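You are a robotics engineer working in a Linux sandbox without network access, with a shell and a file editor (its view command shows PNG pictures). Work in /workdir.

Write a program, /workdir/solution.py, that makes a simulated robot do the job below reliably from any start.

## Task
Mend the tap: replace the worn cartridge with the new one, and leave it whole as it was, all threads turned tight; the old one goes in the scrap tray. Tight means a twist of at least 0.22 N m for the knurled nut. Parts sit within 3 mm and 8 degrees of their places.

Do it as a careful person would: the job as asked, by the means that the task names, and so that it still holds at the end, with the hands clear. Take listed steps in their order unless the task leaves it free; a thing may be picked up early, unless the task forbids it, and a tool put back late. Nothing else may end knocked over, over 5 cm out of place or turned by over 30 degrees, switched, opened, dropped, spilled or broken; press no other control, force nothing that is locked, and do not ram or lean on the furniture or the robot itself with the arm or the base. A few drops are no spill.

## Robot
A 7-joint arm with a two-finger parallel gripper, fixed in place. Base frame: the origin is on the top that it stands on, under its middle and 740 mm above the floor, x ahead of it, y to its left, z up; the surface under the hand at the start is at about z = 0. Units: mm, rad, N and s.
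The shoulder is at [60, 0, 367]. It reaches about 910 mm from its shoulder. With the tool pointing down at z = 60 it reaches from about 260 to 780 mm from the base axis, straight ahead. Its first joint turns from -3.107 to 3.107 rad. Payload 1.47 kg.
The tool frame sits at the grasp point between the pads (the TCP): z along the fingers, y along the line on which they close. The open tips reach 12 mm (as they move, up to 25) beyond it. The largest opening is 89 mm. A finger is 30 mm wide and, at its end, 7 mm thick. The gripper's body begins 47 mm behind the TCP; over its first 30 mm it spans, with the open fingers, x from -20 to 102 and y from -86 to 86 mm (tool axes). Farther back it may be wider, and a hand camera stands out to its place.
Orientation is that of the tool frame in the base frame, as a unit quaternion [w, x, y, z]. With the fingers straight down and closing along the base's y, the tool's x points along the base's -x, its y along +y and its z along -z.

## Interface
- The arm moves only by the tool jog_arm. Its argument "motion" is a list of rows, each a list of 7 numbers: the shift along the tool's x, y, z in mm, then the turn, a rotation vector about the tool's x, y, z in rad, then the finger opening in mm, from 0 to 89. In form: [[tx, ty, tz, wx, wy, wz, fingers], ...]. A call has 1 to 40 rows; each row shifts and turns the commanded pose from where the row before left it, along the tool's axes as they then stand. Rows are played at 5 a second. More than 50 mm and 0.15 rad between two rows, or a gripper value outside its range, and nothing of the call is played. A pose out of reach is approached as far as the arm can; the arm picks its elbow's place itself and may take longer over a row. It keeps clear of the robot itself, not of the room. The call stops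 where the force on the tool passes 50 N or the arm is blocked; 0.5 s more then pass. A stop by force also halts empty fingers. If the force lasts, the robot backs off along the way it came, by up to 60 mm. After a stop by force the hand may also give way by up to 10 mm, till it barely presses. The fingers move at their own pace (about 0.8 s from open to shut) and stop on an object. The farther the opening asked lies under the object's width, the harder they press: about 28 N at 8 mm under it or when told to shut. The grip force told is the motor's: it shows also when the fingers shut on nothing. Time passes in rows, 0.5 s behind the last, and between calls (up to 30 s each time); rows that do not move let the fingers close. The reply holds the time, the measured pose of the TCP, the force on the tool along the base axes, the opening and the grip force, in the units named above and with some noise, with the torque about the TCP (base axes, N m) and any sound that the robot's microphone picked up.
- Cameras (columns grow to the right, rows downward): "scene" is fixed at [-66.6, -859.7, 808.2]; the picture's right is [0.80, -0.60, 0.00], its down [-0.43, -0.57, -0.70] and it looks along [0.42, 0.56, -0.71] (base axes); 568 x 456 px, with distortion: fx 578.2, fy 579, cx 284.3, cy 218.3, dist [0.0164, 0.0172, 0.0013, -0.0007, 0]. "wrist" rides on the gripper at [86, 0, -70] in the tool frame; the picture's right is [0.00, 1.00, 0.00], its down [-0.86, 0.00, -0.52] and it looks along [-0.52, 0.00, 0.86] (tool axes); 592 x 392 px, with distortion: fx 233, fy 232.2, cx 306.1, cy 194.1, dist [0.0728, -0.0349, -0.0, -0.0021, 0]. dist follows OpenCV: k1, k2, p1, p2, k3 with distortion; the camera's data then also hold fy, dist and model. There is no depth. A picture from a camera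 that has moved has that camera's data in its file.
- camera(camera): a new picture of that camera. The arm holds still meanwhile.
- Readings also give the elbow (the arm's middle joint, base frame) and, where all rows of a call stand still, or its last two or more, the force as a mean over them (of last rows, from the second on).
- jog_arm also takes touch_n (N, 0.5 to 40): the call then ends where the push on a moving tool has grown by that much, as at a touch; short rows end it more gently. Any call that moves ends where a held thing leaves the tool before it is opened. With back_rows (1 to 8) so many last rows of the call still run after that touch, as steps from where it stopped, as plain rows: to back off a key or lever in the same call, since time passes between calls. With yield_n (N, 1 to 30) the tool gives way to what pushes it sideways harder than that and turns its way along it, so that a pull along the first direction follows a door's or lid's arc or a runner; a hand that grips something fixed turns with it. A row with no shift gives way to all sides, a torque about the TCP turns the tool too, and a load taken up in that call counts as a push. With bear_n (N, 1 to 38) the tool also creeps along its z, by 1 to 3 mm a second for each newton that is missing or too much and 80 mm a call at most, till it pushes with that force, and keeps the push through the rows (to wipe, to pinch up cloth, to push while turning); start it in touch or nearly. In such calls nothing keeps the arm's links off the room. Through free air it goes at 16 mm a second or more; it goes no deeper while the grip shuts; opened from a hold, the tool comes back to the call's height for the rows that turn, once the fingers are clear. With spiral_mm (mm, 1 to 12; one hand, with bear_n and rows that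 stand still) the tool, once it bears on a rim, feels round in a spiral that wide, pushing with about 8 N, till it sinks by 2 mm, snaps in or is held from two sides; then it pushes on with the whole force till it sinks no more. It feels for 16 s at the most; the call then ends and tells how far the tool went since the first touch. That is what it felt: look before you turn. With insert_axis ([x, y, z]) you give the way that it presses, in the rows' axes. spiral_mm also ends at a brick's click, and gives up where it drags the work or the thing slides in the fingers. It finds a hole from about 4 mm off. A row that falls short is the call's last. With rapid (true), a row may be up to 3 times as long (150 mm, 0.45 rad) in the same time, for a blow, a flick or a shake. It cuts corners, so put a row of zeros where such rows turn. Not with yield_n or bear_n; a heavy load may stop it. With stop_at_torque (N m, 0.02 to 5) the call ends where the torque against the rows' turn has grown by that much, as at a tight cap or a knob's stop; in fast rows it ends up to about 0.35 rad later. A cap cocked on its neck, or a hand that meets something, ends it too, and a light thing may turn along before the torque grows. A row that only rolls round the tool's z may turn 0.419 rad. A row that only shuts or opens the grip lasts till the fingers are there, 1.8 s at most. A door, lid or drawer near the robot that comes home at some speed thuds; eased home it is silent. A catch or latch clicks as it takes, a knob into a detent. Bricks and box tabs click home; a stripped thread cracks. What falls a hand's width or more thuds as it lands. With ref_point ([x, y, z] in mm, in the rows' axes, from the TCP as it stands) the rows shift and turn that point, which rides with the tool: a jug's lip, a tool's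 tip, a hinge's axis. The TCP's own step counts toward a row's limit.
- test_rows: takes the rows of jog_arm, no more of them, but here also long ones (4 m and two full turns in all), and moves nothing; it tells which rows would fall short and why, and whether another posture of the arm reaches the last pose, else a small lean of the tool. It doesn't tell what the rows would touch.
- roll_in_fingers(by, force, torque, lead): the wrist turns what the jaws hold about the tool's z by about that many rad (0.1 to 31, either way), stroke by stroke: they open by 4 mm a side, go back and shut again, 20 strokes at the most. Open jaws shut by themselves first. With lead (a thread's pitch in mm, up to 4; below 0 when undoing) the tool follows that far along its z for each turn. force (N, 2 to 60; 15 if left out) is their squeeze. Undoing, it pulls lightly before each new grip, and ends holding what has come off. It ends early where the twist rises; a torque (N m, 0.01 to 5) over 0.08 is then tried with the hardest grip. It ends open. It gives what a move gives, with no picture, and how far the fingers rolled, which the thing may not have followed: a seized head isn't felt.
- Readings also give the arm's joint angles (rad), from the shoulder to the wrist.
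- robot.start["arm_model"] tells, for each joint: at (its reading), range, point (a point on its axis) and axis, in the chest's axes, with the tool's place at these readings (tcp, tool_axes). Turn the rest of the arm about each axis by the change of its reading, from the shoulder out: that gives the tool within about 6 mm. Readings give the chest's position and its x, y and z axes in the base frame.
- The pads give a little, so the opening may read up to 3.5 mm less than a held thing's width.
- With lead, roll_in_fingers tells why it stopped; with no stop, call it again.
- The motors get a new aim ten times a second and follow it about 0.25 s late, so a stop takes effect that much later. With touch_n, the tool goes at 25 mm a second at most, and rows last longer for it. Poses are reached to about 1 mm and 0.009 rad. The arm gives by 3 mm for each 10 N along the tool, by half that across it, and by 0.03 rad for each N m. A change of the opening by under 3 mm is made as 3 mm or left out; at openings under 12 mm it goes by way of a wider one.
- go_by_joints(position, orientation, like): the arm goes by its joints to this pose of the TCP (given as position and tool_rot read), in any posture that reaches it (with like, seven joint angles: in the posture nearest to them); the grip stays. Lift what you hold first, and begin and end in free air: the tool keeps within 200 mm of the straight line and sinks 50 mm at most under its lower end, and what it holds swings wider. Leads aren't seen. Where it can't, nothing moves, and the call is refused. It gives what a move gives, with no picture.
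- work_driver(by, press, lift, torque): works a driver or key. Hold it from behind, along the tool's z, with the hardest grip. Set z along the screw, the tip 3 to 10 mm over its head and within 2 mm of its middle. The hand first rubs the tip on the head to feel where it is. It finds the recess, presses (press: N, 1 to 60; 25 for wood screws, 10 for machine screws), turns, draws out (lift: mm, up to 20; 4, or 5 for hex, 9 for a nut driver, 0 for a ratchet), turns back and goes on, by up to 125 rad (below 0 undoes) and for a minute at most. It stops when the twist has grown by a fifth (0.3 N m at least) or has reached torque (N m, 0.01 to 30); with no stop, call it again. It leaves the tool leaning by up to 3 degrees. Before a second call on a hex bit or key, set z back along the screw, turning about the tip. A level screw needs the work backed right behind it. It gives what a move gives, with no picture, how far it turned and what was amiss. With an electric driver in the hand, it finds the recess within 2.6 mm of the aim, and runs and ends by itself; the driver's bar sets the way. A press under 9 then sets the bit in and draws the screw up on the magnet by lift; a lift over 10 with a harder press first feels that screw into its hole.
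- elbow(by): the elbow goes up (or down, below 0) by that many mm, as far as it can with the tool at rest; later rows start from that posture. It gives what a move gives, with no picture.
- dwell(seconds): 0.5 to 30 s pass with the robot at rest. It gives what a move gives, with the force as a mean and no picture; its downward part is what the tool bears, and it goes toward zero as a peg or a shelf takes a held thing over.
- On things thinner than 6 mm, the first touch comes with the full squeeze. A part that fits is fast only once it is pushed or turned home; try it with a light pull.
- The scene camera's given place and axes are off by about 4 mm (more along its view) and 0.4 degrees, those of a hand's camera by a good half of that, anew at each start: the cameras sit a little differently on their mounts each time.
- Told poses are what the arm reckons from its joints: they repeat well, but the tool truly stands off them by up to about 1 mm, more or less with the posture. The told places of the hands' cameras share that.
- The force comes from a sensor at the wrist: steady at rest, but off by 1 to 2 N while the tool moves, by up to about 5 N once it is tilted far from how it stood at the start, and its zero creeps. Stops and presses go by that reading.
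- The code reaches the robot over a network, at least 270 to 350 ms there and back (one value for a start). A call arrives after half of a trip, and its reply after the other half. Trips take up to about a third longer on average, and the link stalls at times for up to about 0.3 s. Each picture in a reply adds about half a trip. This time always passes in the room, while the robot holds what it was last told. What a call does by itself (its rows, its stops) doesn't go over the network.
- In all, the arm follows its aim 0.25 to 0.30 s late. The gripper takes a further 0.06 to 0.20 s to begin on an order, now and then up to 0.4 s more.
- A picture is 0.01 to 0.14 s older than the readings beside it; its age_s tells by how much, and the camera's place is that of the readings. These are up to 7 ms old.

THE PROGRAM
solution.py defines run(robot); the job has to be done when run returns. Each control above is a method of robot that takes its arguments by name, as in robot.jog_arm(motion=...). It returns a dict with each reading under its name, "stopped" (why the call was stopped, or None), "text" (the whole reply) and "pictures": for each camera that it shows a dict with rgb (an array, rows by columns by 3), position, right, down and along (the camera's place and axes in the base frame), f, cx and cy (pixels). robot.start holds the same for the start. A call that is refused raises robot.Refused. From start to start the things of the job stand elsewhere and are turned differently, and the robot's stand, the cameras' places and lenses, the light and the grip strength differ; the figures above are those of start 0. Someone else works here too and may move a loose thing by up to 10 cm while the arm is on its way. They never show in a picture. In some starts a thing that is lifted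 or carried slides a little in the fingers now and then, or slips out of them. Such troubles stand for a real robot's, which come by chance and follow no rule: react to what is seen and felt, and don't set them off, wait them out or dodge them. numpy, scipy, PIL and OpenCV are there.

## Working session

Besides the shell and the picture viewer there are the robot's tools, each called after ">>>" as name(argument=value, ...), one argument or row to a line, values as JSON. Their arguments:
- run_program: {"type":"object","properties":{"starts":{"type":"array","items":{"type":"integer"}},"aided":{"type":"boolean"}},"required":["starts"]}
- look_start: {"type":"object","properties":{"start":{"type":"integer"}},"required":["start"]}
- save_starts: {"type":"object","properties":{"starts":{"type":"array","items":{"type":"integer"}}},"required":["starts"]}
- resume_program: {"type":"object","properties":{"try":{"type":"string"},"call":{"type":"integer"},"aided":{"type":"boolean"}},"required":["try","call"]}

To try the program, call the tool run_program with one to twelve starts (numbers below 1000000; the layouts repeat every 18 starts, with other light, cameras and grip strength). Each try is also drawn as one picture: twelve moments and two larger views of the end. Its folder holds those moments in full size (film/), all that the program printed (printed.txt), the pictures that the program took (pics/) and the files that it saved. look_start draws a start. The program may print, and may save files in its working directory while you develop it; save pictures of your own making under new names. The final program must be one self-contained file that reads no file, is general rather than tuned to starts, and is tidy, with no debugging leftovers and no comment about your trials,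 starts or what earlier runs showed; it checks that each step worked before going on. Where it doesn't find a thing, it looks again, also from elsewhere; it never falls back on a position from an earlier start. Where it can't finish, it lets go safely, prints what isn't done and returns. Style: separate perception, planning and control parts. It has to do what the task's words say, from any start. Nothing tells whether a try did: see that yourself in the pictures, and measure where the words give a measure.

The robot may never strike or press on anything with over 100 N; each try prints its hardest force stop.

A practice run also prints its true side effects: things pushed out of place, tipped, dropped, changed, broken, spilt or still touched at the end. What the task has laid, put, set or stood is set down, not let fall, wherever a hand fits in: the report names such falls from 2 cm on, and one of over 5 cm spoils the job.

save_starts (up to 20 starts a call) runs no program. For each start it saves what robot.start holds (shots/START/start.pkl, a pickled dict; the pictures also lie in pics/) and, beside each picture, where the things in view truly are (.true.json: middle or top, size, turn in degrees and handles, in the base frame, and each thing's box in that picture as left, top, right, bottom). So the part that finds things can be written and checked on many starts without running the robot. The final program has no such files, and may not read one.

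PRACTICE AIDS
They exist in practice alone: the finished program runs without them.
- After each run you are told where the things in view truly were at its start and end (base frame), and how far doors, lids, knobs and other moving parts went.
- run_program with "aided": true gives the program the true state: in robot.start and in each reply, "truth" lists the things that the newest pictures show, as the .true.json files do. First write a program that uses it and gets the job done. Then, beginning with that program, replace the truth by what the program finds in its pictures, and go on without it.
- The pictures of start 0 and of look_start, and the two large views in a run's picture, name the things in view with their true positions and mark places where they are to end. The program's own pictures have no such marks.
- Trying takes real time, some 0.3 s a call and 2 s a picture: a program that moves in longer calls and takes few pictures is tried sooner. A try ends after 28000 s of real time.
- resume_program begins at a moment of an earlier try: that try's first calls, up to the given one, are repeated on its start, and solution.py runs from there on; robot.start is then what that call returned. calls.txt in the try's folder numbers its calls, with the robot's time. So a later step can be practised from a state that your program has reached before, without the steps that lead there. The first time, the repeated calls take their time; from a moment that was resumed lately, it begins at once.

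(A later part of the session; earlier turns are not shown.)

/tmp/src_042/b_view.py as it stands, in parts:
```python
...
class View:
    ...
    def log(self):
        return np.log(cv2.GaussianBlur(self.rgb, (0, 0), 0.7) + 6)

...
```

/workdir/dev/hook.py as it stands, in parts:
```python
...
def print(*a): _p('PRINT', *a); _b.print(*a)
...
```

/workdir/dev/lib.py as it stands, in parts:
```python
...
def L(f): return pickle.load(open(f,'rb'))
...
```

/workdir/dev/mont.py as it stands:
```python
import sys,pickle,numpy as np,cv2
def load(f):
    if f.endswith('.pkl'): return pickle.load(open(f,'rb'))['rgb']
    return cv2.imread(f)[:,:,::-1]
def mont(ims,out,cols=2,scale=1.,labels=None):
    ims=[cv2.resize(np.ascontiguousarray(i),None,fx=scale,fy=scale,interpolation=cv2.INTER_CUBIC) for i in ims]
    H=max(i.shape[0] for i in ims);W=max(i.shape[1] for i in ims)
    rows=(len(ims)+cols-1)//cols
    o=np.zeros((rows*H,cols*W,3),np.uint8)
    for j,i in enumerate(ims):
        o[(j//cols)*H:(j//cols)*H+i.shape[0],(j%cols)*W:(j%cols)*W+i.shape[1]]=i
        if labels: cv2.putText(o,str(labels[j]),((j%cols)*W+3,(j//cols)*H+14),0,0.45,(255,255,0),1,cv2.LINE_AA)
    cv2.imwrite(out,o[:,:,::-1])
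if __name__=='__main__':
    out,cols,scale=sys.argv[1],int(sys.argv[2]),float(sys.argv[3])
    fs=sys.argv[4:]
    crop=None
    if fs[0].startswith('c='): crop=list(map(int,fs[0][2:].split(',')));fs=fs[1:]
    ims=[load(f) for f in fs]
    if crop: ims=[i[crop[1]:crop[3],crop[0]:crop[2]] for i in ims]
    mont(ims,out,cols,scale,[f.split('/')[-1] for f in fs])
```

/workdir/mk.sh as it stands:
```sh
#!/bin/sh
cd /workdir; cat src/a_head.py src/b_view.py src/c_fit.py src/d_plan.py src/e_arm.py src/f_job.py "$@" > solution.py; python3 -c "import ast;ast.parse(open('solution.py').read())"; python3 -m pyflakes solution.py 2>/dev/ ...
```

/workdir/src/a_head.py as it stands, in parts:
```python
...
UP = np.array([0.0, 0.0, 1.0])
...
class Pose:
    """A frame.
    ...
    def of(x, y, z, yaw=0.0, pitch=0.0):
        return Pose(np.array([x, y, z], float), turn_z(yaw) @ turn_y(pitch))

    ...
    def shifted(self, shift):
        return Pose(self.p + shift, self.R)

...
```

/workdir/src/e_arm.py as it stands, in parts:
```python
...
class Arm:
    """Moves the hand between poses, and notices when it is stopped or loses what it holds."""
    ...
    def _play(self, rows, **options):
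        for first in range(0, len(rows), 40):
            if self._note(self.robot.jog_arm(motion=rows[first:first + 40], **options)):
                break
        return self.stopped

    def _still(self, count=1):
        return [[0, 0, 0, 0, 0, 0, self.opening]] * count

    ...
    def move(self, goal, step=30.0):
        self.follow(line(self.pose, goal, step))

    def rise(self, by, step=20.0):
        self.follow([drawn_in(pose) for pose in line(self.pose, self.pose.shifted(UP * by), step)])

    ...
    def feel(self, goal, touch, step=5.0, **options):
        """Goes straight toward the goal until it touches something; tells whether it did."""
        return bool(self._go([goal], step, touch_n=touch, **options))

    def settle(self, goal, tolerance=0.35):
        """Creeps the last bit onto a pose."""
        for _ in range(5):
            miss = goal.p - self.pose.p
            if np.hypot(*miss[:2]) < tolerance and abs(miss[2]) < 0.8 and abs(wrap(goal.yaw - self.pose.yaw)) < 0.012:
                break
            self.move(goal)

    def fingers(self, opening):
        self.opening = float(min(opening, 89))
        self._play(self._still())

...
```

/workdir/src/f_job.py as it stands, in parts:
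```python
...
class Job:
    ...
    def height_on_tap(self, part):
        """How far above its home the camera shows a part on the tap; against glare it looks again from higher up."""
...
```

```bash
cd /workdir; tail -22 runs/049_start248/log.txt | cut -c1-170 | sed 's/^ *//'; python3 - <<'E'
exec(open('/workdir/dev/lib.py').read())
for run in sorted(glob.glob('runs/04[389]_*')):
    fs=sorted(glob.glob(run+'/*height_on_tap.pkl'))
    out=[]
    for f in fs:
        t={x['name']:x for x in L(f).get('truth') or []}
        out.append([t[k]['centre'][2] for k in ('tap handle','dome cover','knurled nut') if k in t and t[k]['centre'][2]>90][:1])
    print(run[5:],out, open(run+'/log.txt').read().count('snap'), re.findall(r'press t=\d+ (\d+)',open(run+'/log.txt').read()))
E
```

```text
| #51 fit handle sup 0.84 moved [-0.5 -0.2 -0.4] tilt 0.1 err [-1.3  0.2 -0.4] -0deg tilt 0
held [ -0.6  -0.2 -29.7] y179 p-0 r0.0 gap 39.8
-> True
travel t=672 [442.1 -17.8 184.7] y-44 p-0 r0.7
| way 135,2,42 129,1,42 123,1,48 116,0,66 110,0,66 104,0,66 97,0,66 91,0,66 88,0,96 84,0,126 70,0,141 56,0,156 28,0,156 0,0,156 0,0,154
check_hold t=678
| #52 slide handle sup 0.84 moved [-0.3  0.3 -0.3] tilt 0.4 err [-1.   0.4 -0.6] 1deg tilt 0
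check_hold t=680
| #53 slide handle sup 0.82 moved [-0.1  0.3 -0.2] tilt 0.2 err [-1.6 -0.3 -1.3] 0deg tilt 0
sink t=688 handle
| stop: stopped in row 26: TOUCH [442.1 -17.8 152.8] [-2.  -0.2  0.5] 39.8
check_hold t=694
| #54 slide handle sup 0.89 moved [-0.3  0.3 -0.3] tilt 0.2 err [-1.3 -0.5 -1.6] 0deg tilt 0
-> [441.6 -17.7 123.1] y135 p-0 r-2.4
| stop: stopped in row 10: TOUCH [442.  -18.2 176.5] [-1.  -0.2  0.4] 13.7
press t=704 24
| heard: snap
height_on_tap t=711 handle
| #55 fit handle sup 0.84 moved [ 0.  -0.   0.1] tilt 0.0 err [-0.4 -0.7 -0.9] -0deg tilt 0
-> np.float64(0.11379851323111723
let_go t=711
PRINT The tap is mended.
043_start207 [[100.0], [104.0], [138.0]] 2 ['24', '24']
043_start225 [[100.0], [104.0], [138.0]] 2 ['24', '24']
043_start227 [[100.0], [104.0], [138.0]] 2 ['24', '24']
043_start228 [[100.0], [104.0], [138.0], [138.0]] 2 ['24', '24', '24', '30', '36']
043_start229 [[100.0], [104.0], [138.0]] 2 ['24', '24']
043_start230 [[100.0], [104.0], [138.0]] 2 ['24', '24']
043_start231 [[100.0], [104.0], [138.0]] 2 ['24', '24']
043_start232 [[100.0], [104.0], [138.0]] 2 ['24', '24']
043_start233 [[100.0], [104.0], [138.0]] 2 ['24', '24']
043_start234 [[100.0], [104.0], [138.0]] 2 ['24', '24']
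043_start235 [[100.0], [104.0], [138.0]] 2 ['24', '24']
043_start236 [[100.0], [104.0], [138.0]] 2 ['24', '24']
048_start231 [[100.0], [104.0], [138.0]] 2 ['24', '24']
048_start237 [[100.0], [104.0], [138.0]] 2 ['24', '24']
048_start238 [[100.0], [104.0], [138.0]] 2 ['24', '24']
048_start239 [[100.0], [104.0], [138.0]] 2 ['24', '24']
048_start240 [[100.0], [104.0], [138.0]] 2 ['24', '24']
048_start241 [[100.0], [104.0], [138.0]] 2 ['24', '24']
048_start242 [[100.0], [104.0], [138.0]] 3 ['24', '24']
048_start243 [[100.0], [104.0]] 1 ['24']
048_start244 [[100.0], [104.0], [138.0]] 2 ['24', '24']
048_start245 [[100.0], [104.0], [138.0]] 2 ['24', '24']
048_start246 [[100.0], [104.0], [138.0]] 2 ['24', '24']
048_start247 [[100.0], [104.0], [138.0]] 2 ['24', '24']
049_start238 [[100.0], [104.0], [138.0]] 2 ['24', '24']
049_start243 [[100.0], [104.0], [138.0]] 2 ['24', '24']
049_start248 [[100.0], [104.0], [139.0]] 2 ['24', '24']
049_start249 [[100.0], [104.0], [138.0]] 2 ['24', '24']
049_start250 [[100.0], [104.0], [138.0]] 2 ['24', '24']
049_start251 [[100.0], [104.0], [138.0]] 2 ['24', '24']
049_start252 [[100.0], [104.0], [138.0]] 2 ['24', '24']
049_start253 [[100.0], [104.0], [138.0]] 2 ['24', '24']
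049_start254 [[100.0], [104.0], [138.0]] 2 ['24', '24']
049_start255 [[100.0], [104.0], [138.0]] 2 ['24', '24']
049_start256 [[100.0], [104.0], [138.0]] 2 ['24', '24']
049_start257 [[100.0], [104.0], [138.0]] 2 ['24', '24']
```

```bash
cd /workdir; ./mk.sh; awk 'length>120{print FILENAME":"FNR": "$0}' src/*.py; python3 - <<'E'
import re,ast
s=open('/workdir/solution.py').read(); t=ast.parse(s)
names=[n.name for n in ast.walk(t) if isinstance(n,(ast.FunctionDef,ast.ClassDef))]+[x.id for n in t.body if isinstance(n,ast.Assign) for tg in n.targets for x in ast.walk(tg) if isinstance(x,ast.Name)]
print([n for n in names if len(re.findall(r'\b%s\b'%n,s))<2])
print([n.name for n in ast.walk(t) if isinstance(n,ast.FunctionDef) and n.end_lineno-n.lineno>28])
E
grep -n "snap" runs/048_start242/log.txt; grep -n -B3 -A3 "passed its limit" runs/049_start25[01]/log.txt | cut -c1-200
```

```text
src/c_fit.py:109:     pieces = [segment(*(LEVER + side), side, ANY, 16) for side in faces * LEVER_HALF * [[0, 1, 1], [0, 1, -1], [0, -1, 1]]]
src/c_fit.py:128:                 pieces.append(segment(r0 * radial + z0 * UP, r1 * radial + z1 * UP, radial, ANY, int((z1 - z0) / 3) + 1))
src/c_fit.py:309:     rings = [circle([0, 0, height], 0.92 * radius, ANY, 10).points for radius, height in (corners[1:] + corners[:-1]) / 2]
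src/d_plan.py:74:     grids = (np.meshgrid(*(np.linspace(low, high, int(abs(high - low) / 20) + 2) for low, high in box)) for box in boxes)
src/d_plan.py:351:             return self.cost(hand, points, blocks) + 60 * abs(hand.pitch) + keyed * min(self.cost(fitting, points, []), 20)
src/d_plan.py:365:                                + 5 * abs(pitch) + 10 * lengthwise(held) + 40 * inward + righting_cost(part, place, held))
src/d_plan.py:379:         ways = polar(directions + shares * wrap(heading(start.p) - directions), radii + shares * (radius_of(start.p) - radii), 130)
src/d_plan.py:450:             heights = ndimage.maximum_filter1d([self.lowest(pose, span(part, held), 15.0, floor, load) for pose in poses], 3)
src/e_arm.py:67:         return View(picture, self.pose @ self.mount, self.pose) if camera == "wrist" else View(picture, told_camera(picture))
src/f_job.py:85:         for x, y, z, yaw in ((20, 0, 345, 0), (60, 130, 345, 1.3), (90, -130, 345, 2.4), (0, 0, 250, 1.4), (0, 0, 195, 0)):
src/f_job.py:308:         self.plan.places[part] = place if place.tilt > LEANING else Pose.of(*place.at(UP * WAIST)[:2], ground, place.yaw)
['__matmul__']
['put_on']
231:      | heard: snap
266:      | heard: snap
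268:    | heard: snap
runs/049_start250/log.txt-256-        -> [442.2 -17.5 123.4] y135 p-0 r-2.4
runs/049_start250/log.txt-257-    | stop: stopped in row 10: TOUCH [442.3 -17.1 176.6] [-0.3  0.2  1.4] 13.7
runs/049_start250/log.txt-258-    press t=719 24
runs/049_start250/log.txt:259:      | stop: stopped in row 7: the force on the tool passed its limit at 54 N (the  [444.6 -14.9 175.4] [-1.9  0.4  4.2] 14.1
runs/049_start250/log.txt-260-      | heard: snap
runs/049_start250/log.txt-261-    height_on_tap t=726 handle
runs/049_start250/log.txt-262-      | #56 fit handle sup 0.66 moved [0.  0.  0.2] tilt 0.0 err [-0.4  0.3  0.2] -0deg tilt 0
--
runs/049_start251/log.txt-288-        -> [406.1  88.7  91. ] y-15 p0 r0.5
runs/049_start251/log.txt-289-    | stop: stopped in row 7: TOUCH [406.3  88.4 144.4] [-0.6 -0.4  0.4] 28.4
runs/049_start251/log.txt-290-    press t=819 24
runs/049_start251/log.txt:291:      | stop: stopped in row 10: the force on the tool passed its limit at 50 N (the [408.3  87.9 143.3] [-0.6 -0.6 -0.3] 28.4
runs/049_start251/log.txt-292-      | heard: snap
runs/049_start251/log.txt-293-    height_on_tap t=827 dome cover
runs/049_start251/log.txt-294-      | #61 fit dome cover sup 0.64 moved [0. 0. 0.] tilt 0.0 err [-0.6  0.4  0. ] 9deg tilt 0
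```

```bash
cd /workdir; sed -n 258,274p runs/048_start242/log.txt | cut -c1-170; grep -c "" runs/048_start242/calls.txt; tail -12 runs/049_start250/calls.txt | cut -c1-260
```

```text
        | #53 slide handle sup 0.93 moved [1.7 0.2 1.1] tilt 0.3 err [-1.2 -0.3  0.7] -1deg tilt 1
      sink t=698 handle
        | stop: stopped in row 27: TOUCH [550.4 274.5 152.8] [-0.3 -0.1  1.9] 39.6
        check_hold t=704
          | #54 slide handle sup 0.86 moved [ 0.2 -0.   0.2] tilt 0.4 err [-0.6  0.1  0.7] -1deg tilt 1
        -> [550.4 275.3 124.7] y-90 p0 r2.1
    | stop: stopped in row 10: TOUCH [549.8 275.1 177.1] [-0.2  0.   1.7] 14.5
    press t=713 24
      | heard: snap
      | heard: pop
    | heard: snap
    height_on_tap t=720 handle
      | #55 fit handle sup 0.38 moved [ 0.  -0.   1.1] tilt 0.0 err [-0.4  0.9  1.1] -0deg tilt 0
      -> np.float64(1.1034934434122476)
  let_go t=720
PRINT The tap is mended.
250
238 712.6 s jog_arm
239 713.9 s jog_arm
240 715.1 s jog_arm
241 716.4 s jog_arm
242 719.3 s jog_arm
243 721.3 s jog_arm
244 722.7 s jog_arm
245 723.9 s jog_arm
246 725.6 s jog_arm
247 725.9 s camera
248 727.7 s jog_arm
249 729.4 s jog_arm
```

```bash
cd /workdir; cat > /tmp/x.py <<'E'

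def run(robot):
    arm = Arm(robot)
    x, y = arm.pose.p[:2]; yaw = arm.pose.yaw
    def z():
        t = robot.camera(camera='wrist')['truth']; return [(a['centre'], a['tilt']) for a in t if a['name'] == 'tap handle']
    print(z())
    arm.fingers(14); over = Pose.of(x, y, 187.5, yaw)
    for _ in range(2):
        arm.move(over); arm.settle(over, 0.7); arm.feel(over.shifted(-UP * 14), touch=3, step=1.5); print('touch', arm.pose.p.round(1), z())
    arm.rise(12); arm.fingers(70)
    hand = Pose.of(x, y, 151.5, yaw); arm.move(hand, step=5); arm.settle(hand)
    arm.fingers(32.5); arm._play(arm._still(2))
    for k in range(9):
        r = robot.jog_arm(motion=[[0, 0, -0.8, 0, 0, 0, 32.5]] + arm._still(2))
        print(r['position'][2], r['contact_force'], r.get('heard'), z())
E
./mk.sh /tmp/x.py; tail -1 runs/049_start248/calls.txt; tail -1 runs/049_start238/calls.txt
```

```text
246 714.4 s jog_arm
238 709.2 s jog_arm
```

>>> resume_program(
  try="049_start248",
  call=246,
  aided=true,
)

```text
start 248: the program crashed; ended at 715 s after 0 calls; force stops 0; side effects: none; picture: runs/050_start248/film.png
truly, at the start (base frame, mm): new cartridge middle [278.0, -158.0, 33.0], turned 60.0 degrees; dome cover middle [442.0, -18.0, 104.0], turned -135.0 degrees; tap handle middle [423.0, 2.0, 138.0], turned -135.0 degrees; scrap top [680.0, 165.0, 4.0], turned -119.0 degrees
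truly, at the end (base frame, mm): dome cover middle [442.0, -18.0, 104.0], turned -166.0 degrees; tap handle middle [423.0, 2.0, 139.0], turned -135.0 degrees; worn cartridge middle [671.0, 182.0, 37.0], turned 16.0 degrees; scrap top [680.0, 165.0, 4.0], turned -119.0 degrees; tap leaflet middle [794.0, -3.0, 133.0], turned -131.0 degrees; scrap tray middle [680.0, 165.0, 13.0], turned -119.0 degrees
truly, parts that move: tool box lid turns from 0 (shut) to 105 (open) degrees: -0 at the start, -0 to -0 on the way, -0 at the end
Traceback (most recent call last):
  File "solution.py", line 1988, in run
    arm = Arm(robot)
  File "solution.py", line 1251, in __init__
    self.mount = self.pose.inverse() @ told_camera(robot.start["pictures"]["wrist"])
                                                   ~~~~~~~~~~~~~~~~~~~~~~~^^^^^^^^^
KeyError: 'wrist'
```

>>> resume_program(
  try="049_start238",
  call=238,
  aided=true,
)

```text
start 238: the program crashed; ended at 709 s after 0 calls; force stops 0; side effects: none; picture: runs/051_start238/film.png
truly, at the start (base frame, mm): new cartridge middle [272.0, 160.0, 33.0], turned -128.0 degrees; dome cover middle [407.0, 18.0, 104.0], turned -135.0 degrees; tap handle middle [387.0, 37.0, 138.0], turned -135.0 degrees; scrap top [496.0, 285.0, 4.0], turned -172.0 degrees; tool box lid middle [282.0, -494.0, 167.0], turned to -0.0 degrees (shut 0.0, open 105.0)
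truly, at the end (base frame, mm): dome cover middle [407.0, 18.0, 104.0], turned 180.0 degrees; tap handle middle [388.0, 38.0, 138.0], turned -137.0 degrees; worn cartridge middle [498.0, 275.0, 37.0], turned -105.0 degrees; scrap top [496.0, 285.0, 4.0], turned -172.0 degrees; scrap tray middle [496.0, 285.0, 13.0], turned -172.0 degrees; tap leaflet middle [736.0, 105.0, 133.0], turned -123.0 degrees
truly, parts that move: tool box lid turns from 0 (shut) to 105 (open) degrees: -0 at the start, -0 to -0 on the way, -0 at the end
Traceback (most recent call last):
  File "solution.py", line 1988, in run
    arm = Arm(robot)
  File "solution.py", line 1251, in __init__
    self.mount = self.pose.inverse() @ told_camera(robot.start["pictures"]["wrist"])
                                                   ~~~~~~~~~~~~~~~~~~~~~~~^^^^^^^^^
KeyError: 'wrist'
```

```bash
cd /workdir; ls; ls dev; cat mk.sh; wc -l src/*; cat /tmp/x.py
```

```text
dev
mk.sh
pics
runs
shots
solution.py
src
start0
base.py
e1.py
e10.py
e11.py
e12.py
e13.py
e14.py
e15.py
e16.py
e17.py
e18.py
e2.py
e3.py
e4.py
e5.py
e6.py
e7.py
e8.py
e9.py
ed.py
fallback_033.py
geo.py
hook.py
lg.sh
lib.py
mont.py
slides.py
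sum.sh
t1.py
t10.py
t11.py
t12.py
t13.py
t14.py
t15.py
t16.py
t17.py
t18.py
t19.py
t2.py
t20.py
t21.py
t22.py
t23.py
t24.py
t25.py
t26.py
t27.py
t3.py
t4.py
t5.py
t6.py
t7.py
t8.py
t9.py
v.py
x1.py
x2.py
x3.py
x4.py
#!/bin/sh
cd /workdir; cat src/a_head.py src/b_view.py src/c_fit.py src/d_plan.py src/e_arm.py src/f_job.py "$@" > solution.py; python3 -c "import ast;ast.parse(open('solution.py').read())"; python3 -m pyflakes solution.py 2>/dev/null | head
  123 src/a_head.py
  150 src/b_view.py
  442 src/c_fit.py
  492 src/d_plan.py
  197 src/e_arm.py
  581 src/f_job.py
 1985 total

def run(robot):
    arm = Arm(robot)
    x, y = arm.pose.p[:2]; yaw = arm.pose.yaw
    def z():
        t = robot.camera(camera='wrist')['truth']; return [(a['centre'], a['tilt']) for a in t if a['name'] == 'tap handle']
    print(z())
    arm.fingers(14); over = Pose.of(x, y, 187.5, yaw)
    for _ in range(2):
        arm.move(over); arm.settle(over, 0.7); arm.feel(over.shifted(-UP * 14), touch=3, step=1.5); print('touch', arm.pose.p.round(1), z())
    arm.rise(12); arm.fingers(70)
    hand = Pose.of(x, y, 151.5, yaw); arm.move(hand, step=5); arm.settle(hand)
    arm.fingers(32.5); arm._play(arm._still(2))
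    for k in range(9):
        r = robot.jog_arm(motion=[[0, 0, -0.8, 0, 0, 0, 32.5]] + arm._still(2))
        print(r['position'][2], r['contact_force'], r.get('heard'), z())
```

```bash
cd /workdir; cat src/f_job.py
```

```text
# ======================================================================================
# The job
# ======================================================================================

SURE, FAINT = 0.55, 0.35    # support from which a part counts as seen: anywhere, and where it is expected
DISTINCT, PLAUSIBLE = 0.24, 0.18    # clearness of a find that ends a search, and of the best one that a search accepts
CLEAR = 155.0               # a part whose foot is this high passes over the cartridge's stem
TRIES = 5


class Job:
    def __init__(self, robot):
        self.robot = robot
        self.arm = Arm(robot)
        self.plan = Planner()
        self.held = None            # pose of the held part in the hand
        self.gripped = None         # the same as a free fit told it when the part was gripped

    # ---------------------------------------------------------------- looking and going

    def look(self):
        view = self.arm.look()
        if self.plan.tap and view.hand.p[2] > 130:
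            self.plan.space.carve(view, self.plan.tap)
        return view

    def route(self, goal):
        if not self.arm.holding:
            return self.plan.route(self.arm.pose, self.arm.roll, goal, hand_points(self.arm.gap))
        *better, last = self.plan.carriages(self.arm.pose, self.arm.roll, goal, self.arm.holding, self.held)
        return next(filter(self.arm.reaches, better), last)

    def limber(self):
        """Brings the empty arm back into its usual posture."""
        if self.arm.elbow_aside:
            self.arm.raise_elbow()
        if self.arm.twisted or self.arm.elbow_aside:
            aloft = self.plan.lookout(polar(heading(self.arm.pose.p), 370, 0), 420)
            with suppress(Unreached):
                self.arm.follow(self.route(aloft))
            if self.arm.pose.p[2] > 300:
                self.arm.untwist(aloft)

    def travel(self, goal):
        if not self.arm.holding:
            self.limber()
        self.arm.follow(self.route(goal))

    def look_from(self, hand):
        """A view from that hand pose, or from as near to it as the arm gets."""
        with suppress(Unreached):
            self.travel(hand)
        return self.look()

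    def above(self, hand):
        """The pose over a hand pose from which it is looked at and approached."""
        if self.arm.holding:
            return drawn_in(hand.shifted(UP * CARRY_HEIGHT))
        return drawn_in(backed(hand, np.clip((150 - hand.p[2]) / np.cos(hand.pitch), 55, 130)))

    def choose(self, hands):
        """The first of the hand poses that the arm can get to."""
        if not self.arm.holding:
            self.limber()
        for hand in hands[:12]:
            if self.arm.reaches(self.route(self.above(hand)) + [hand]):
                return hand
        raise Trouble("the arm reaches no fitting pose")

    def descend(self, hand, part=None):
        """Lowers the hand with care; part is the loose one that it goes for."""
        if self.arm.feel(hand, touch=7):
            self.plan.hindered.append(hand)
            raise Missed(part, "was not reached") if part else Trouble("something is in the hand's way")

    def survey(self):
        """Finds the tap and the tray, sets the camera right and maps the room."""
        self.plan = Planner()
        scene = self.arm.look("scene")
        board = find_board(scene) or self.seek(find_board)
        side = np.sign(wrist_roll(board))
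        views = []
        for x, y, z, yaw in ((20, 0, 345, 0), (60, 130, 345, 1.3), (90, -130, 345, 2.4), (0, 0, 250, 1.4), (0, 0, 195, 0)):
            hand = Pose.of(*board.at([x, y * side, z]), board.yaw + side * yaw)
            views.append(self.look_from(drawn_in(hand, nearest=280.0 if z > 300 else 0.0)))
        dots, score = find_dots(views[-2:], board.p, 45, HANDLE.home + DOT_HEIGHT)
        flipped = abs(wrap(dots.yaw - board.yaw)) > np.pi / 2
        tap, mount, support = calibrate(views, Pose.of(*dots.p[:2], 0, board.yaw + np.pi * flipped), self.arm.mount)
        if score < 0.12 or support < SURE:
            raise Trouble("the tap was not made out")
        self.arm.mount, self.plan.tap = mount, tap
        self.plan.places = {part: self.plan.home(part) for part in (HANDLE, DOME, NUT, WORN)}
        self.plan.tray = find_tray(scene)
        for view in [scene] + views:
            self.plan.space.carve(view, tap)
        self.plan.space.explain(self.plan.blocks())
        self.spot(NEW, views, tap.p, 420)

    def seek(self, finder):
        """Looks over the whole table, with both cameras, for the board or the tray."""
        start = heading(self.arm.pose.p)
        for direction in sorted(np.arange(-1.6, 1.7, 0.8), key=lambda direction: abs(direction - start)):
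            view = self.look_from(self.plan.lookout(polar(direction, 430, 0), 345, roll=2.4))
            found = finder(view) or finder(self.arm.look("scene"))
            if found:
                return found
        raise Trouble("the tap or the tray was not found")

    def spot(self, part, views, centre, reach):
        """Notes where the views show a loose part; tells whether they do."""
        found = []
        for view in views:
            place, support = find_part(view, part, centre, reach, 0.0)
            if place is None or support < SURE or self.plan.ground(place.p):
                for ground in (TRAY_FLOOR, BOARD_TOP):
                    place, support = find_part(view, part, centre, reach, ground)
                    if place is not None and self.plan.ground(place.p) == ground and support >= SURE:
                        break
                else:
                    continue
            found.append((support / np.linalg.norm(view.camera.p - place.p), place))
        if found:
            self.plan.places[part] = max(found, key=lambda entry: entry[0])[1]
            self.plan.space.explain(part_blocks(part, self.plan.places[part]))
        return bool(found)

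    def inspect(self, part, point):
        """Looks at a point from three sides; returns the likeliest pose of a part there and its clearness."""
        views = [self.look_from(hand) for hand in self.plan.viewpoints(point, self.arm.roll)]
        place, score = find_body(views, part, point)
        if self.plan.on_tap(place):
            place = at_height(self.plan.tap, place.p[2])
        elif place.tilt < LEANING:
            place = Pose.of(*place.p[:2], self.plan.ground(place.p), place.yaw)
        return place, score

    def sightings(self, part, stations):
        """Looks down from some stations, and yields the points where a part seems to be."""
        for centre, height, roll in stations:
            view = self.look_from(self.plan.lookout(centre, height, roll))
            place, support = find_part(view, part, centre, height, 0.0)
            if support >= SURE:
                yield place.p
            yield from find_strays(view, part, centre, 1.3 * height, self.plan.in_sight)[:2]
            if FAINT <= support < SURE:
                yield place.p

    def leads(self, part, last):
        """Yields points where a part may be: round its last place, anywhere, on the board, on the tap."""
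        tap = self.plan.tap
        if last is not None:
            yield from self.sightings(part, [(last, 200, roll) for roll in (0.0, 2.2, -2.2)])
            yield last * [1, 1, 0]
        around = tap.at([[0, 0, 0], [150, 180, 0], [150, -180, 0], [-100, -200, 0], [-100, 200, 0], [330, 0, 0]])
        yield from self.sightings(part, [(centre, 290, roll) for roll in (0.0, 2.2) for centre in around])
        yield from (tap.at([0, y, 0]) for y in (-55, 55, -110, 110))
        yield tap.at(UP * (part.rest - 2))

    def search(self, part):
        """Finds a part, however it lies."""
        last = self.plan.places.pop(part, None)
        taken = [place.p for place in self.plan.places.values() if not self.plan.on_tap(place)]
        best = (None, PLAUSIBLE)
        self.arm.fingers(89)
        for point in self.leads(part, last and last.p):
            if all(np.linalg.norm(point - other) > 25 for other in taken):
                taken.append(point)
                best = max(best, self.inspect(part, point), key=lambda find: find[1])
                if best[1] >= DISTINCT:
                    break
        if best[0] is None:
            raise Trouble(f"the {part.name} was not found")
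        self.plan.places[part] = best[0]
        self.plan.space.explain(part_blocks(part, best[0]))

    def see_tray(self):
        """Finds the tray anew, rising till the camera shows it."""
        for _ in range(3):
            tray = find_tray(self.look(), self.plan.tray.p, 180, 2.0)
            if tray:
                return tray
            self.arm.rise(45)
        return self.seek(find_tray)

    def see_lug(self):
        """Looks straight down on the new cartridge to see which way its lug points; False if it is not there."""
        for roll in (0.0, 2.0, -2.0):
            hand = Pose.of(*self.plan.places[NEW].p[:2], 190, heading(self.plan.places[NEW].p) - roll)
            view = self.look_from(drawn_in(hand @ Pose.of(-self.arm.mount.p[0], 0, 0), nearest=240.0))
            if self.spot(NEW, [view], self.plan.places[NEW].p, 130):
                self.plan.places[NEW], score = find_lug([view], self.plan.places[NEW])
                if score > 0.25:
                    return True
        return False

    def note_grip(self, part, place):
        """Shuts the fingers on a part that stands at about place, and sees how it lies in them."""
        self.arm.grip(part, part.width)
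        del self.plan.places[part]
        view = self.look()
        centred = place.shifted(-view.hand.R[:, 1] * view.hand.local(place.at(UP * part.hold))[1])
        seen, support = fit_part(view, part, centred, STANDING)
        place = seen if support >= FAINT and not self.plan.on_tap(place) else centred
        self.held = view.hand.inverse() @ place
        self.gripped = view.hand.inverse() @ fit_part(view, part, place, IN_FINGERS)[0]
        return view

    def check_hold(self):
        """Sees whether the held part has slid in the fingers; returns its pose, and whether that was seen."""
        if self.gripped is None:
            return self.arm.pose @ self.held, False
        part, view = self.arm.holding, self.look()
        seen, support = find_slide(view, part, view.hand @ self.gripped)
        seen = view.hand.inverse() @ seen
        slide = seen @ self.gripped.inverse()
        sure = support >= FAINT and part is not WORN
        if sure and (np.linalg.norm(seen.p - self.gripped.p) > 1.5 or slide.tilt > 0.01):
            self.held, self.gripped = slide @ self.held, seen
        return view.hand @ self.held, sure

    # ---------------------------------------------------------------- taking and setting down

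    def take_loose(self, part):
        """Picks up a loose part. One that has fallen or is cramped is first stood on free table, unless it is scrap."""
        if part not in self.plan.places:
            self.search(part)
        for _ in range(TRIES + 1):
            if self.is_on_tap(part):
                raise Trouble(f"the {part.name} has fallen onto the tap")
            if self.plan.places[part].tilt > LEANING or self.plan.cramped(part):
                self.take_awkward(part)
                if part is WORN:
                    return
                self.park()
            elif (part is not NEW or self.see_lug()) and self.take_standing(part):
                return
            self.search(part)
        raise Trouble(f"the {part.name} does not stay standing in its place")

    def take_standing(self, part):
        """Picks up a part that stands on the table, looking on the way down; False if it is not seen there."""
        hand = self.choose(self.plan.grasps(part))
        self.arm.fingers(part.opening)
        self.travel(self.above(hand))
        for stage, lift in enumerate((part.height + 48 - part.hold, 0.0, None)):
            before = self.plan.places[part]
            place, support = fit_part(self.look(), part, before, STANDING)
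            if support >= FAINT and np.linalg.norm(place.p - before.p) < 8:
                self.plan.places[part] = place
                hand = grasp_pose(part, place, hand.yaw + wrap(place.yaw - before.yaw), hand.pitch)
            elif stage < 2:
                self.plan.hindered.append(hand)
                self.arm.move(self.above(hand))
                return False
            if lift is not None:
                self.descend(backed(hand, lift), part)
        self.arm.settle(hand, tolerance=0.7)
        self.note_grip(part, self.plan.places[part])
        self.arm.move(drawn_in(backed(self.arm.pose, 40)), step=8.0)
        return True

    def take_awkward(self, part):
        """Picks up a part as it lies, from whichever side there is room."""
        place = self.plan.places[part]
        hand = self.choose(self.plan.awkward_grasps(part))
        width = span(part, hand.inverse() @ place)
        self.arm.fingers(width + PLAY)
        self.travel(self.above(hand))
        self.descend(backed(hand, 45), part)
        self.arm.settle(backed(hand, 45), tolerance=1.0)
        self.descend(hand, part)
        self.arm.settle(hand, tolerance=1.0)
        self.arm.grip(part, width)
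        del self.plan.places[part]
        held = self.arm.pose.inverse() @ place
        self.held, self.gripped = held.shifted([0, -held.at(UP * part.height / 2)[1], 0]), None
        self.arm.rise(8, step=4.0)
        self.arm.move(drawn_in(backed(self.arm.pose, 45 + 70 * is_steep(hand))), step=8.0)
        self.arm.straighten()

    def reach_round(self, part, yaws):
        """Brings the open fingers down round a part on the tap."""
        hand = at_height(self.plan.tap_pose(part, yaws), self.plan.places[part].p[2] + part.hold)
        self.arm.fingers(part.opening)
        self.travel(self.above(hand))
        self.descend(hand)
        self.arm.settle(hand)

    def take_from_tap(self, part, yaws):
        self.reach_round(part, yaws)
        return self.note_grip(part, self.plan.places[part])

    def set_down(self, hand):
        """Lowers the held part until it bears, and lets go; False if it meets something too soon."""
        part = self.arm.holding
        self.arm.feel(hand.shifted(UP * 20), touch=5)
        for _ in range(4):
            height = self.arm.pose.p[2]
            if not self.arm.feel(hand.shifted(-UP * 10), touch=3.5, step=1.5) or height - self.arm.pose.p[2] < 1.5:
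                break
        place, seen = self.check_hold()
        ground = self.plan.ground(place.at(UP * WAIST))
        if underside(part, place) - ground > (5 if seen else 22):
            self.arm.move(self.above(hand))
            return False
        self.plan.places[part] = place if place.tilt > LEANING else Pose.of(*place.at(UP * WAIST)[:2], ground, place.yaw)
        self.arm.release(self.arm.gap + (PLAY if part is WORN else 26))
        if is_steep(hand):
            self.arm.move(drawn_in(backed(self.arm.pose, 45)), step=6.0)
        self.arm.rise(max(part.height + 45 - self.arm.pose.p[2], 50))
        self.arm.straighten()
        return True

    def park(self):
        """Stands the held part on free table."""
        part = self.arm.holding
        for _ in range(TRIES):
            hand = self.choose(self.plan.parkings(part, self.held, self.arm.pose))
            spot = (hand @ self.held).at(UP * WAIST)
            self.travel(self.above(hand))
            view = self.look()
            self.plan.tray = find_tray(view, spot, 250, 3.0) or self.plan.tray
            for other, place in list(self.plan.places.items()):
                if not self.plan.on_tap(place) and place.tilt < LEANING and np.linalg.norm(place.p - spot) < 200:
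                    self.spot(other, [view], place.p, 120)
            if min(block.distance(spot) for block in self.plan.blocks()) < 45:
                continue
            if self.set_down(hand):
                return
            self.plan.strangers.append(Block.rod(spot, spot + 20 * UP, 30.0))
        raise Trouble(f"no room was found for the {part.name}")

    def recover(self, trouble):
        """Gets the hand free and learns where the part that it had or wanted is now."""
        if self.arm.holding:
            self.lift_clear()
            return self.park()
        hand = self.arm.pose
        self.arm.fingers(max(self.arm.gap, trouble.part.opening) if isinstance(trouble, Missed) else self.arm.gap + 16)
        with suppress(Unreached):
            self.arm.move(self.above(hand))
        self.arm.rise(max(190 - self.arm.pose.p[2], 5))
        self.arm.straighten()
        if isinstance(trouble, Dropped):
            self.plan.places[trouble.part] = self.fallen_onto_tap(trouble.part, hand) or at_height(hand, 0)
            if self.is_on_tap(trouble.part):
                return
        if isinstance(trouble, Missed):
            self.search(trouble.part)

    def fallen_onto_tap(self, part, hand):
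        """The place of a part that has dropped from the hand onto the tap, or None."""
        off_axis = np.hypot(*(hand.p - self.plan.tap.p)[:2])
        if part is WORN:
            return self.plan.home(part) if off_axis < 10 else None
        if off_axis > 40:
            return None
        view = self.look()
        fits = [fit_part(view, part, self.plan.tap.shifted(UP * height), ASKEW, reaches=(8, 5, 2.5, 1.5))
                for height in (part.rest, part.entry, part.entry + 12)]
        place, support = max(fits, key=lambda fit: fit[1])
        return at_height(self.plan.tap, place.p[2]) if support >= SURE and self.plan.on_tap(place) else None

    def attempt(self, step, *parts):
        """Does a step, and does it again after each mishap; a slip counts less, since it comes by chance."""
        trouble, failures = None, 0.0
        while failures < TRIES:
            try:
                if trouble:
                    self.recover(trouble)
                return step(*parts)
            except (Trouble, self.robot.Refused) as error:
                trouble = error
                failures += 0.25 if isinstance(trouble, Dropped) else 1.0
                print(f"Mishap: {trouble}.")
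        raise trouble

    # ---------------------------------------------------------------- the steps

    def is_on_tap(self, part):
        return part in self.plan.places and self.plan.on_tap(self.plan.places[part])

    def pull_off(self, part):
        """Pulls the handle or the dome off the tap and parks it."""
        if not self.is_on_tap(part):
            return
        fast = self.plan.places[part].p[2] == part.home
        view = self.take_from_tap(part, (0, np.pi) if part is HANDLE else (np.pi / 2, -np.pi / 2))
        if fast:
            self.plan.tap = at_height(Pose((view.hand @ self.held).p, self.plan.tap.R), 0)
        if fast and part is DOME:
            seen, support = fit_part(view, part, self.plan.home(part), STANDING)
            bias = view.hand.R.T @ (seen.p - self.plan.home(part).p)
            if support >= SURE and np.linalg.norm(bias) < 3:
                self.arm.mount = self.arm.mount.shifted(-bias)
                self.gripped = self.gripped.shifted(-bias)
        self.arm.rise(18, step=1.5)
        self.lift_clear()
        self.park()

    def lift_clear(self):
        self.arm.rise(max(CLEAR - (self.arm.pose @ self.held).p[2], 5), step=5.0)

    def unscrew(self):
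        """Turns the nut off the tap, unless it only lies there, and parks it."""
        if not self.is_on_tap(NUT):
            return
        self.reach_round(NUT, YAWS)
        if self.plan.places[NUT].p[2] < NUT.rest - 2.5 or not self.arm.comes_up(NUT):
            self.arm.opening = 0.0
            if not any("come off" in self.arm.screw(-2 * np.pi, force=30, torque=1.0) for _ in range(6)):
                raise Trouble("the nut does not come off")
        place, _ = fit_part(self.look(), NUT, at_height(self.plan.tap, self.arm.pose.p[2] - NUT.hold), ON_AXIS)
        self.note_grip(NUT, place)
        self.lift_clear()
        self.park()

    def scrap(self):
        """Takes the worn cartridge to the scrap tray."""
        if self.is_on_tap(WORN):
            self.take_from_tap(WORN, YAWS)
            self.arm.rise(45, step=3.0)
        else:
            self.take_loose(WORN)
        self.plan.tray = self.plan.tray or self.seek(find_tray)
        for _ in range(TRIES):
            hand = self.choose(self.plan.scrappings(self.held, self.arm.pose))
            self.travel(self.above(hand))
            self.plan.tray = self.see_tray()
            if self.plan.tray_holds(hand @ self.held, 6) and self.set_down(hand):
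                break
        else:
            raise Trouble("the worn cartridge could not be set down in the tray")
        self.search(WORN)
        if not self.plan.in_tray(self.plan.places[WORN].at(UP * 25), 6):
            raise Trouble("the worn cartridge is not in the tray")

    def put_on(self, part):
        """Fetches a part and lowers it onto the tap; ends with the open fingers round it."""
        if self.is_on_tap(part):
            if self.plan.places[part].p[2] < part.rest + 1.8:
                return self.reach_round(part, (0, np.pi))
            self.take_from_tap(part, (0, np.pi))
            self.lift_clear()
            self.park()
        self.take_loose(part)
        if self.held.tilt > 0.15:
            self.park()
            self.take_loose(part)
        yaw = self.plan.tap_pose(part, YAWS).yaw + self.held.yaw if part in (NUT, DOME) else self.plan.tap.yaw

        def hand_for(height):
            return Pose.of(*self.plan.tap.p[:2], height, yaw) @ self.held.inverse()
        self.travel(hand_for(part.entry + 18 if part is NEW else CLEAR))
        self.check_hold()
        if self.held.tilt > 0.15:
            raise Trouble(f"the {part.name} has tilted in the fingers")
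        self.arm.settle(at_height(hand_for(0), self.arm.pose.p[2]), tolerance=1.0)
        self.descend(hand_for(part.entry + 7))
        self.check_hold()
        self.arm.settle(hand_for(part.entry + 7))
        askew = wrap(self.sink(part).yaw - yaw)
        if part is NEW:         # its lug has play in the slot, and the handle will point as it does
            self.arm.swivel(self.plan.tap.p, 0.3)
            self.arm.swivel(self.plan.tap.p, -self.arm.swivel(self.plan.tap.p, -0.4) / 2)
        elif part is HANDLE and abs(askew) > 0.02:
            self.arm.swivel(self.plan.tap.p, -askew)
        self.plan.places[part] = self.plan.tap.shifted(UP * part.rest)
        self.arm.release(part.opening)

    def sink(self, part):
        """Lowers the held part until it rests on the tap, easing it in where it catches."""
        turns = [0.06, -0.12, 0.18, -0.24, 0.3, -0.36] if part in (HANDLE, NEW) else []
        rounds = 2
        while True:
            way = (self.arm.pose @ self.held).p[2] - part.rest + 4
            self.arm.feel(self.arm.pose.shifted(-UP * way), touch=9, step=1.0, yield_n=1.5)
            place, _ = self.check_hold()
            above = place.p[2] - part.rest
            if above < 1.8:
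                return place
            if turns and (part is HANDLE or above < 10):
                self.arm.wiggle(turns.pop(0) * (1 if part is HANDLE else 1.6))
            elif rounds:
                rounds -= 1
                self.arm.feel_round()
            else:
                raise Trouble(f"the {part.name} does not go onto the tap")

    def height_on_tap(self, part):
        """How far above its home the camera shows a part on the tap; against glare it looks again from higher up."""
        for _ in range(3):
            place, support = fit_part(self.look(), part, at_height(self.plan.places[part], part.home), ON_AXIS,
                                      reaches=(8, 5, 2.5, 1.5))
            if support >= FAINT * (0.5 if part is NUT else 1):      # the cartridge hides half of the nut
                self.plan.places[part] = place
                return place.p[2] - part.home
            self.arm.rise(15)
        raise Trouble(f"the {part.name} is not seen on the tap")

    def fit_cartridge(self):
        self.put_on(NEW)
        self.arm.rise(50)

    def fit_nut(self):
        self.put_on(NUT)
        self.arm.settle(Pose.of(*self.plan.tap.at(UP * (NUT.rest + NUT.hold)), self.arm.pose.yaw))
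        for _ in range(8):
            stop = self.arm.screw(2 * np.pi, force=20, torque=NUT_TORQUE)
            if stop:
                break
        self.arm.fingers(NUT.opening)
        if self.height_on_tap(NUT) > 1.2 or "rose to the torque" not in stop:
            self.unscrew()
            raise Trouble("the nut did not turn down tight")
        self.arm.rise(50)

    def press_on(self, part):
        """Puts the dome or the handle on and presses it home with the fingertips."""
        self.put_on(part)
        self.arm.rise(part.height + 38 - part.hold)
        self.arm.fingers(14 if part is HANDLE else 28)
        over = Pose.of(*self.plan.tap.at(UP * (part.rest + part.height + 32)), self.arm.pose.yaw)
        self.arm.heard("snap")
        for force in (24, 30, 36):
            self.arm.move(over)
            self.arm.settle(over, tolerance=0.7)
            self.arm.feel(over.shifted(-UP * 14), touch=3, step=1.5)
            self.arm.press(force)
            self.arm.rise(12)
            snapped = self.arm.heard("snap")
            if snapped:
                break
        self.arm.fingers(part.opening)
        if self.height_on_tap(part) > (2.5 if snapped else 0.9):
            raise Trouble(f"the {part.name} did not snap home")
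        if abs(wrap(self.plan.places[part].yaw - self.plan.tap.yaw)) > 0.14:
            self.pull_off(part)
            raise Trouble(f"the {part.name} sat askew")

    def let_go(self):
        """Sets down whatever is still held, and lifts the hand clear."""
        with suppress(Trouble, self.robot.Refused):
            if self.arm.holding:
                self.lift_clear()
                self.park()
        with suppress(Trouble, self.robot.Refused):
            if self.arm.holding:
                self.arm.feel(at_height(self.arm.pose, 20), touch=4)
        with suppress(Trouble, self.robot.Refused):
            self.arm.release(self.arm.gap + 26)
            self.arm.rise(max(240 - self.arm.pose.p[2], 10))

    def run(self):
        steps = {"finding the tap": (self.survey,),
                 "pulling off the handle": (self.pull_off, HANDLE),
                 "pulling off the dome cover": (self.pull_off, DOME),
                 "undoing the nut": (self.unscrew,),
                 "scrapping the worn cartridge": (self.scrap,),
                 "fitting the new cartridge": (self.fit_cartridge,),
                 "tightening the nut": (self.fit_nut,),
                 "pressing on the dome cover": (self.press_on, DOME),
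                 "pressing on the handle": (self.press_on, HANDLE)}
        undone = list(steps)
        for name, (step, *parts) in steps.items():
            try:
                self.attempt(step, *parts)
                undone.remove(name)
            except (Trouble, self.robot.Refused) as error:
                print(f"Gave up {name}: {error}.")
                self.let_go()
                if step != self.scrap or self.is_on_tap(WORN):
                    break
        self.let_go()
        print(f"Not done: {'; '.join(undone)}." if undone else "The tap is mended.")


def run(robot):
    Job(robot).run()
```

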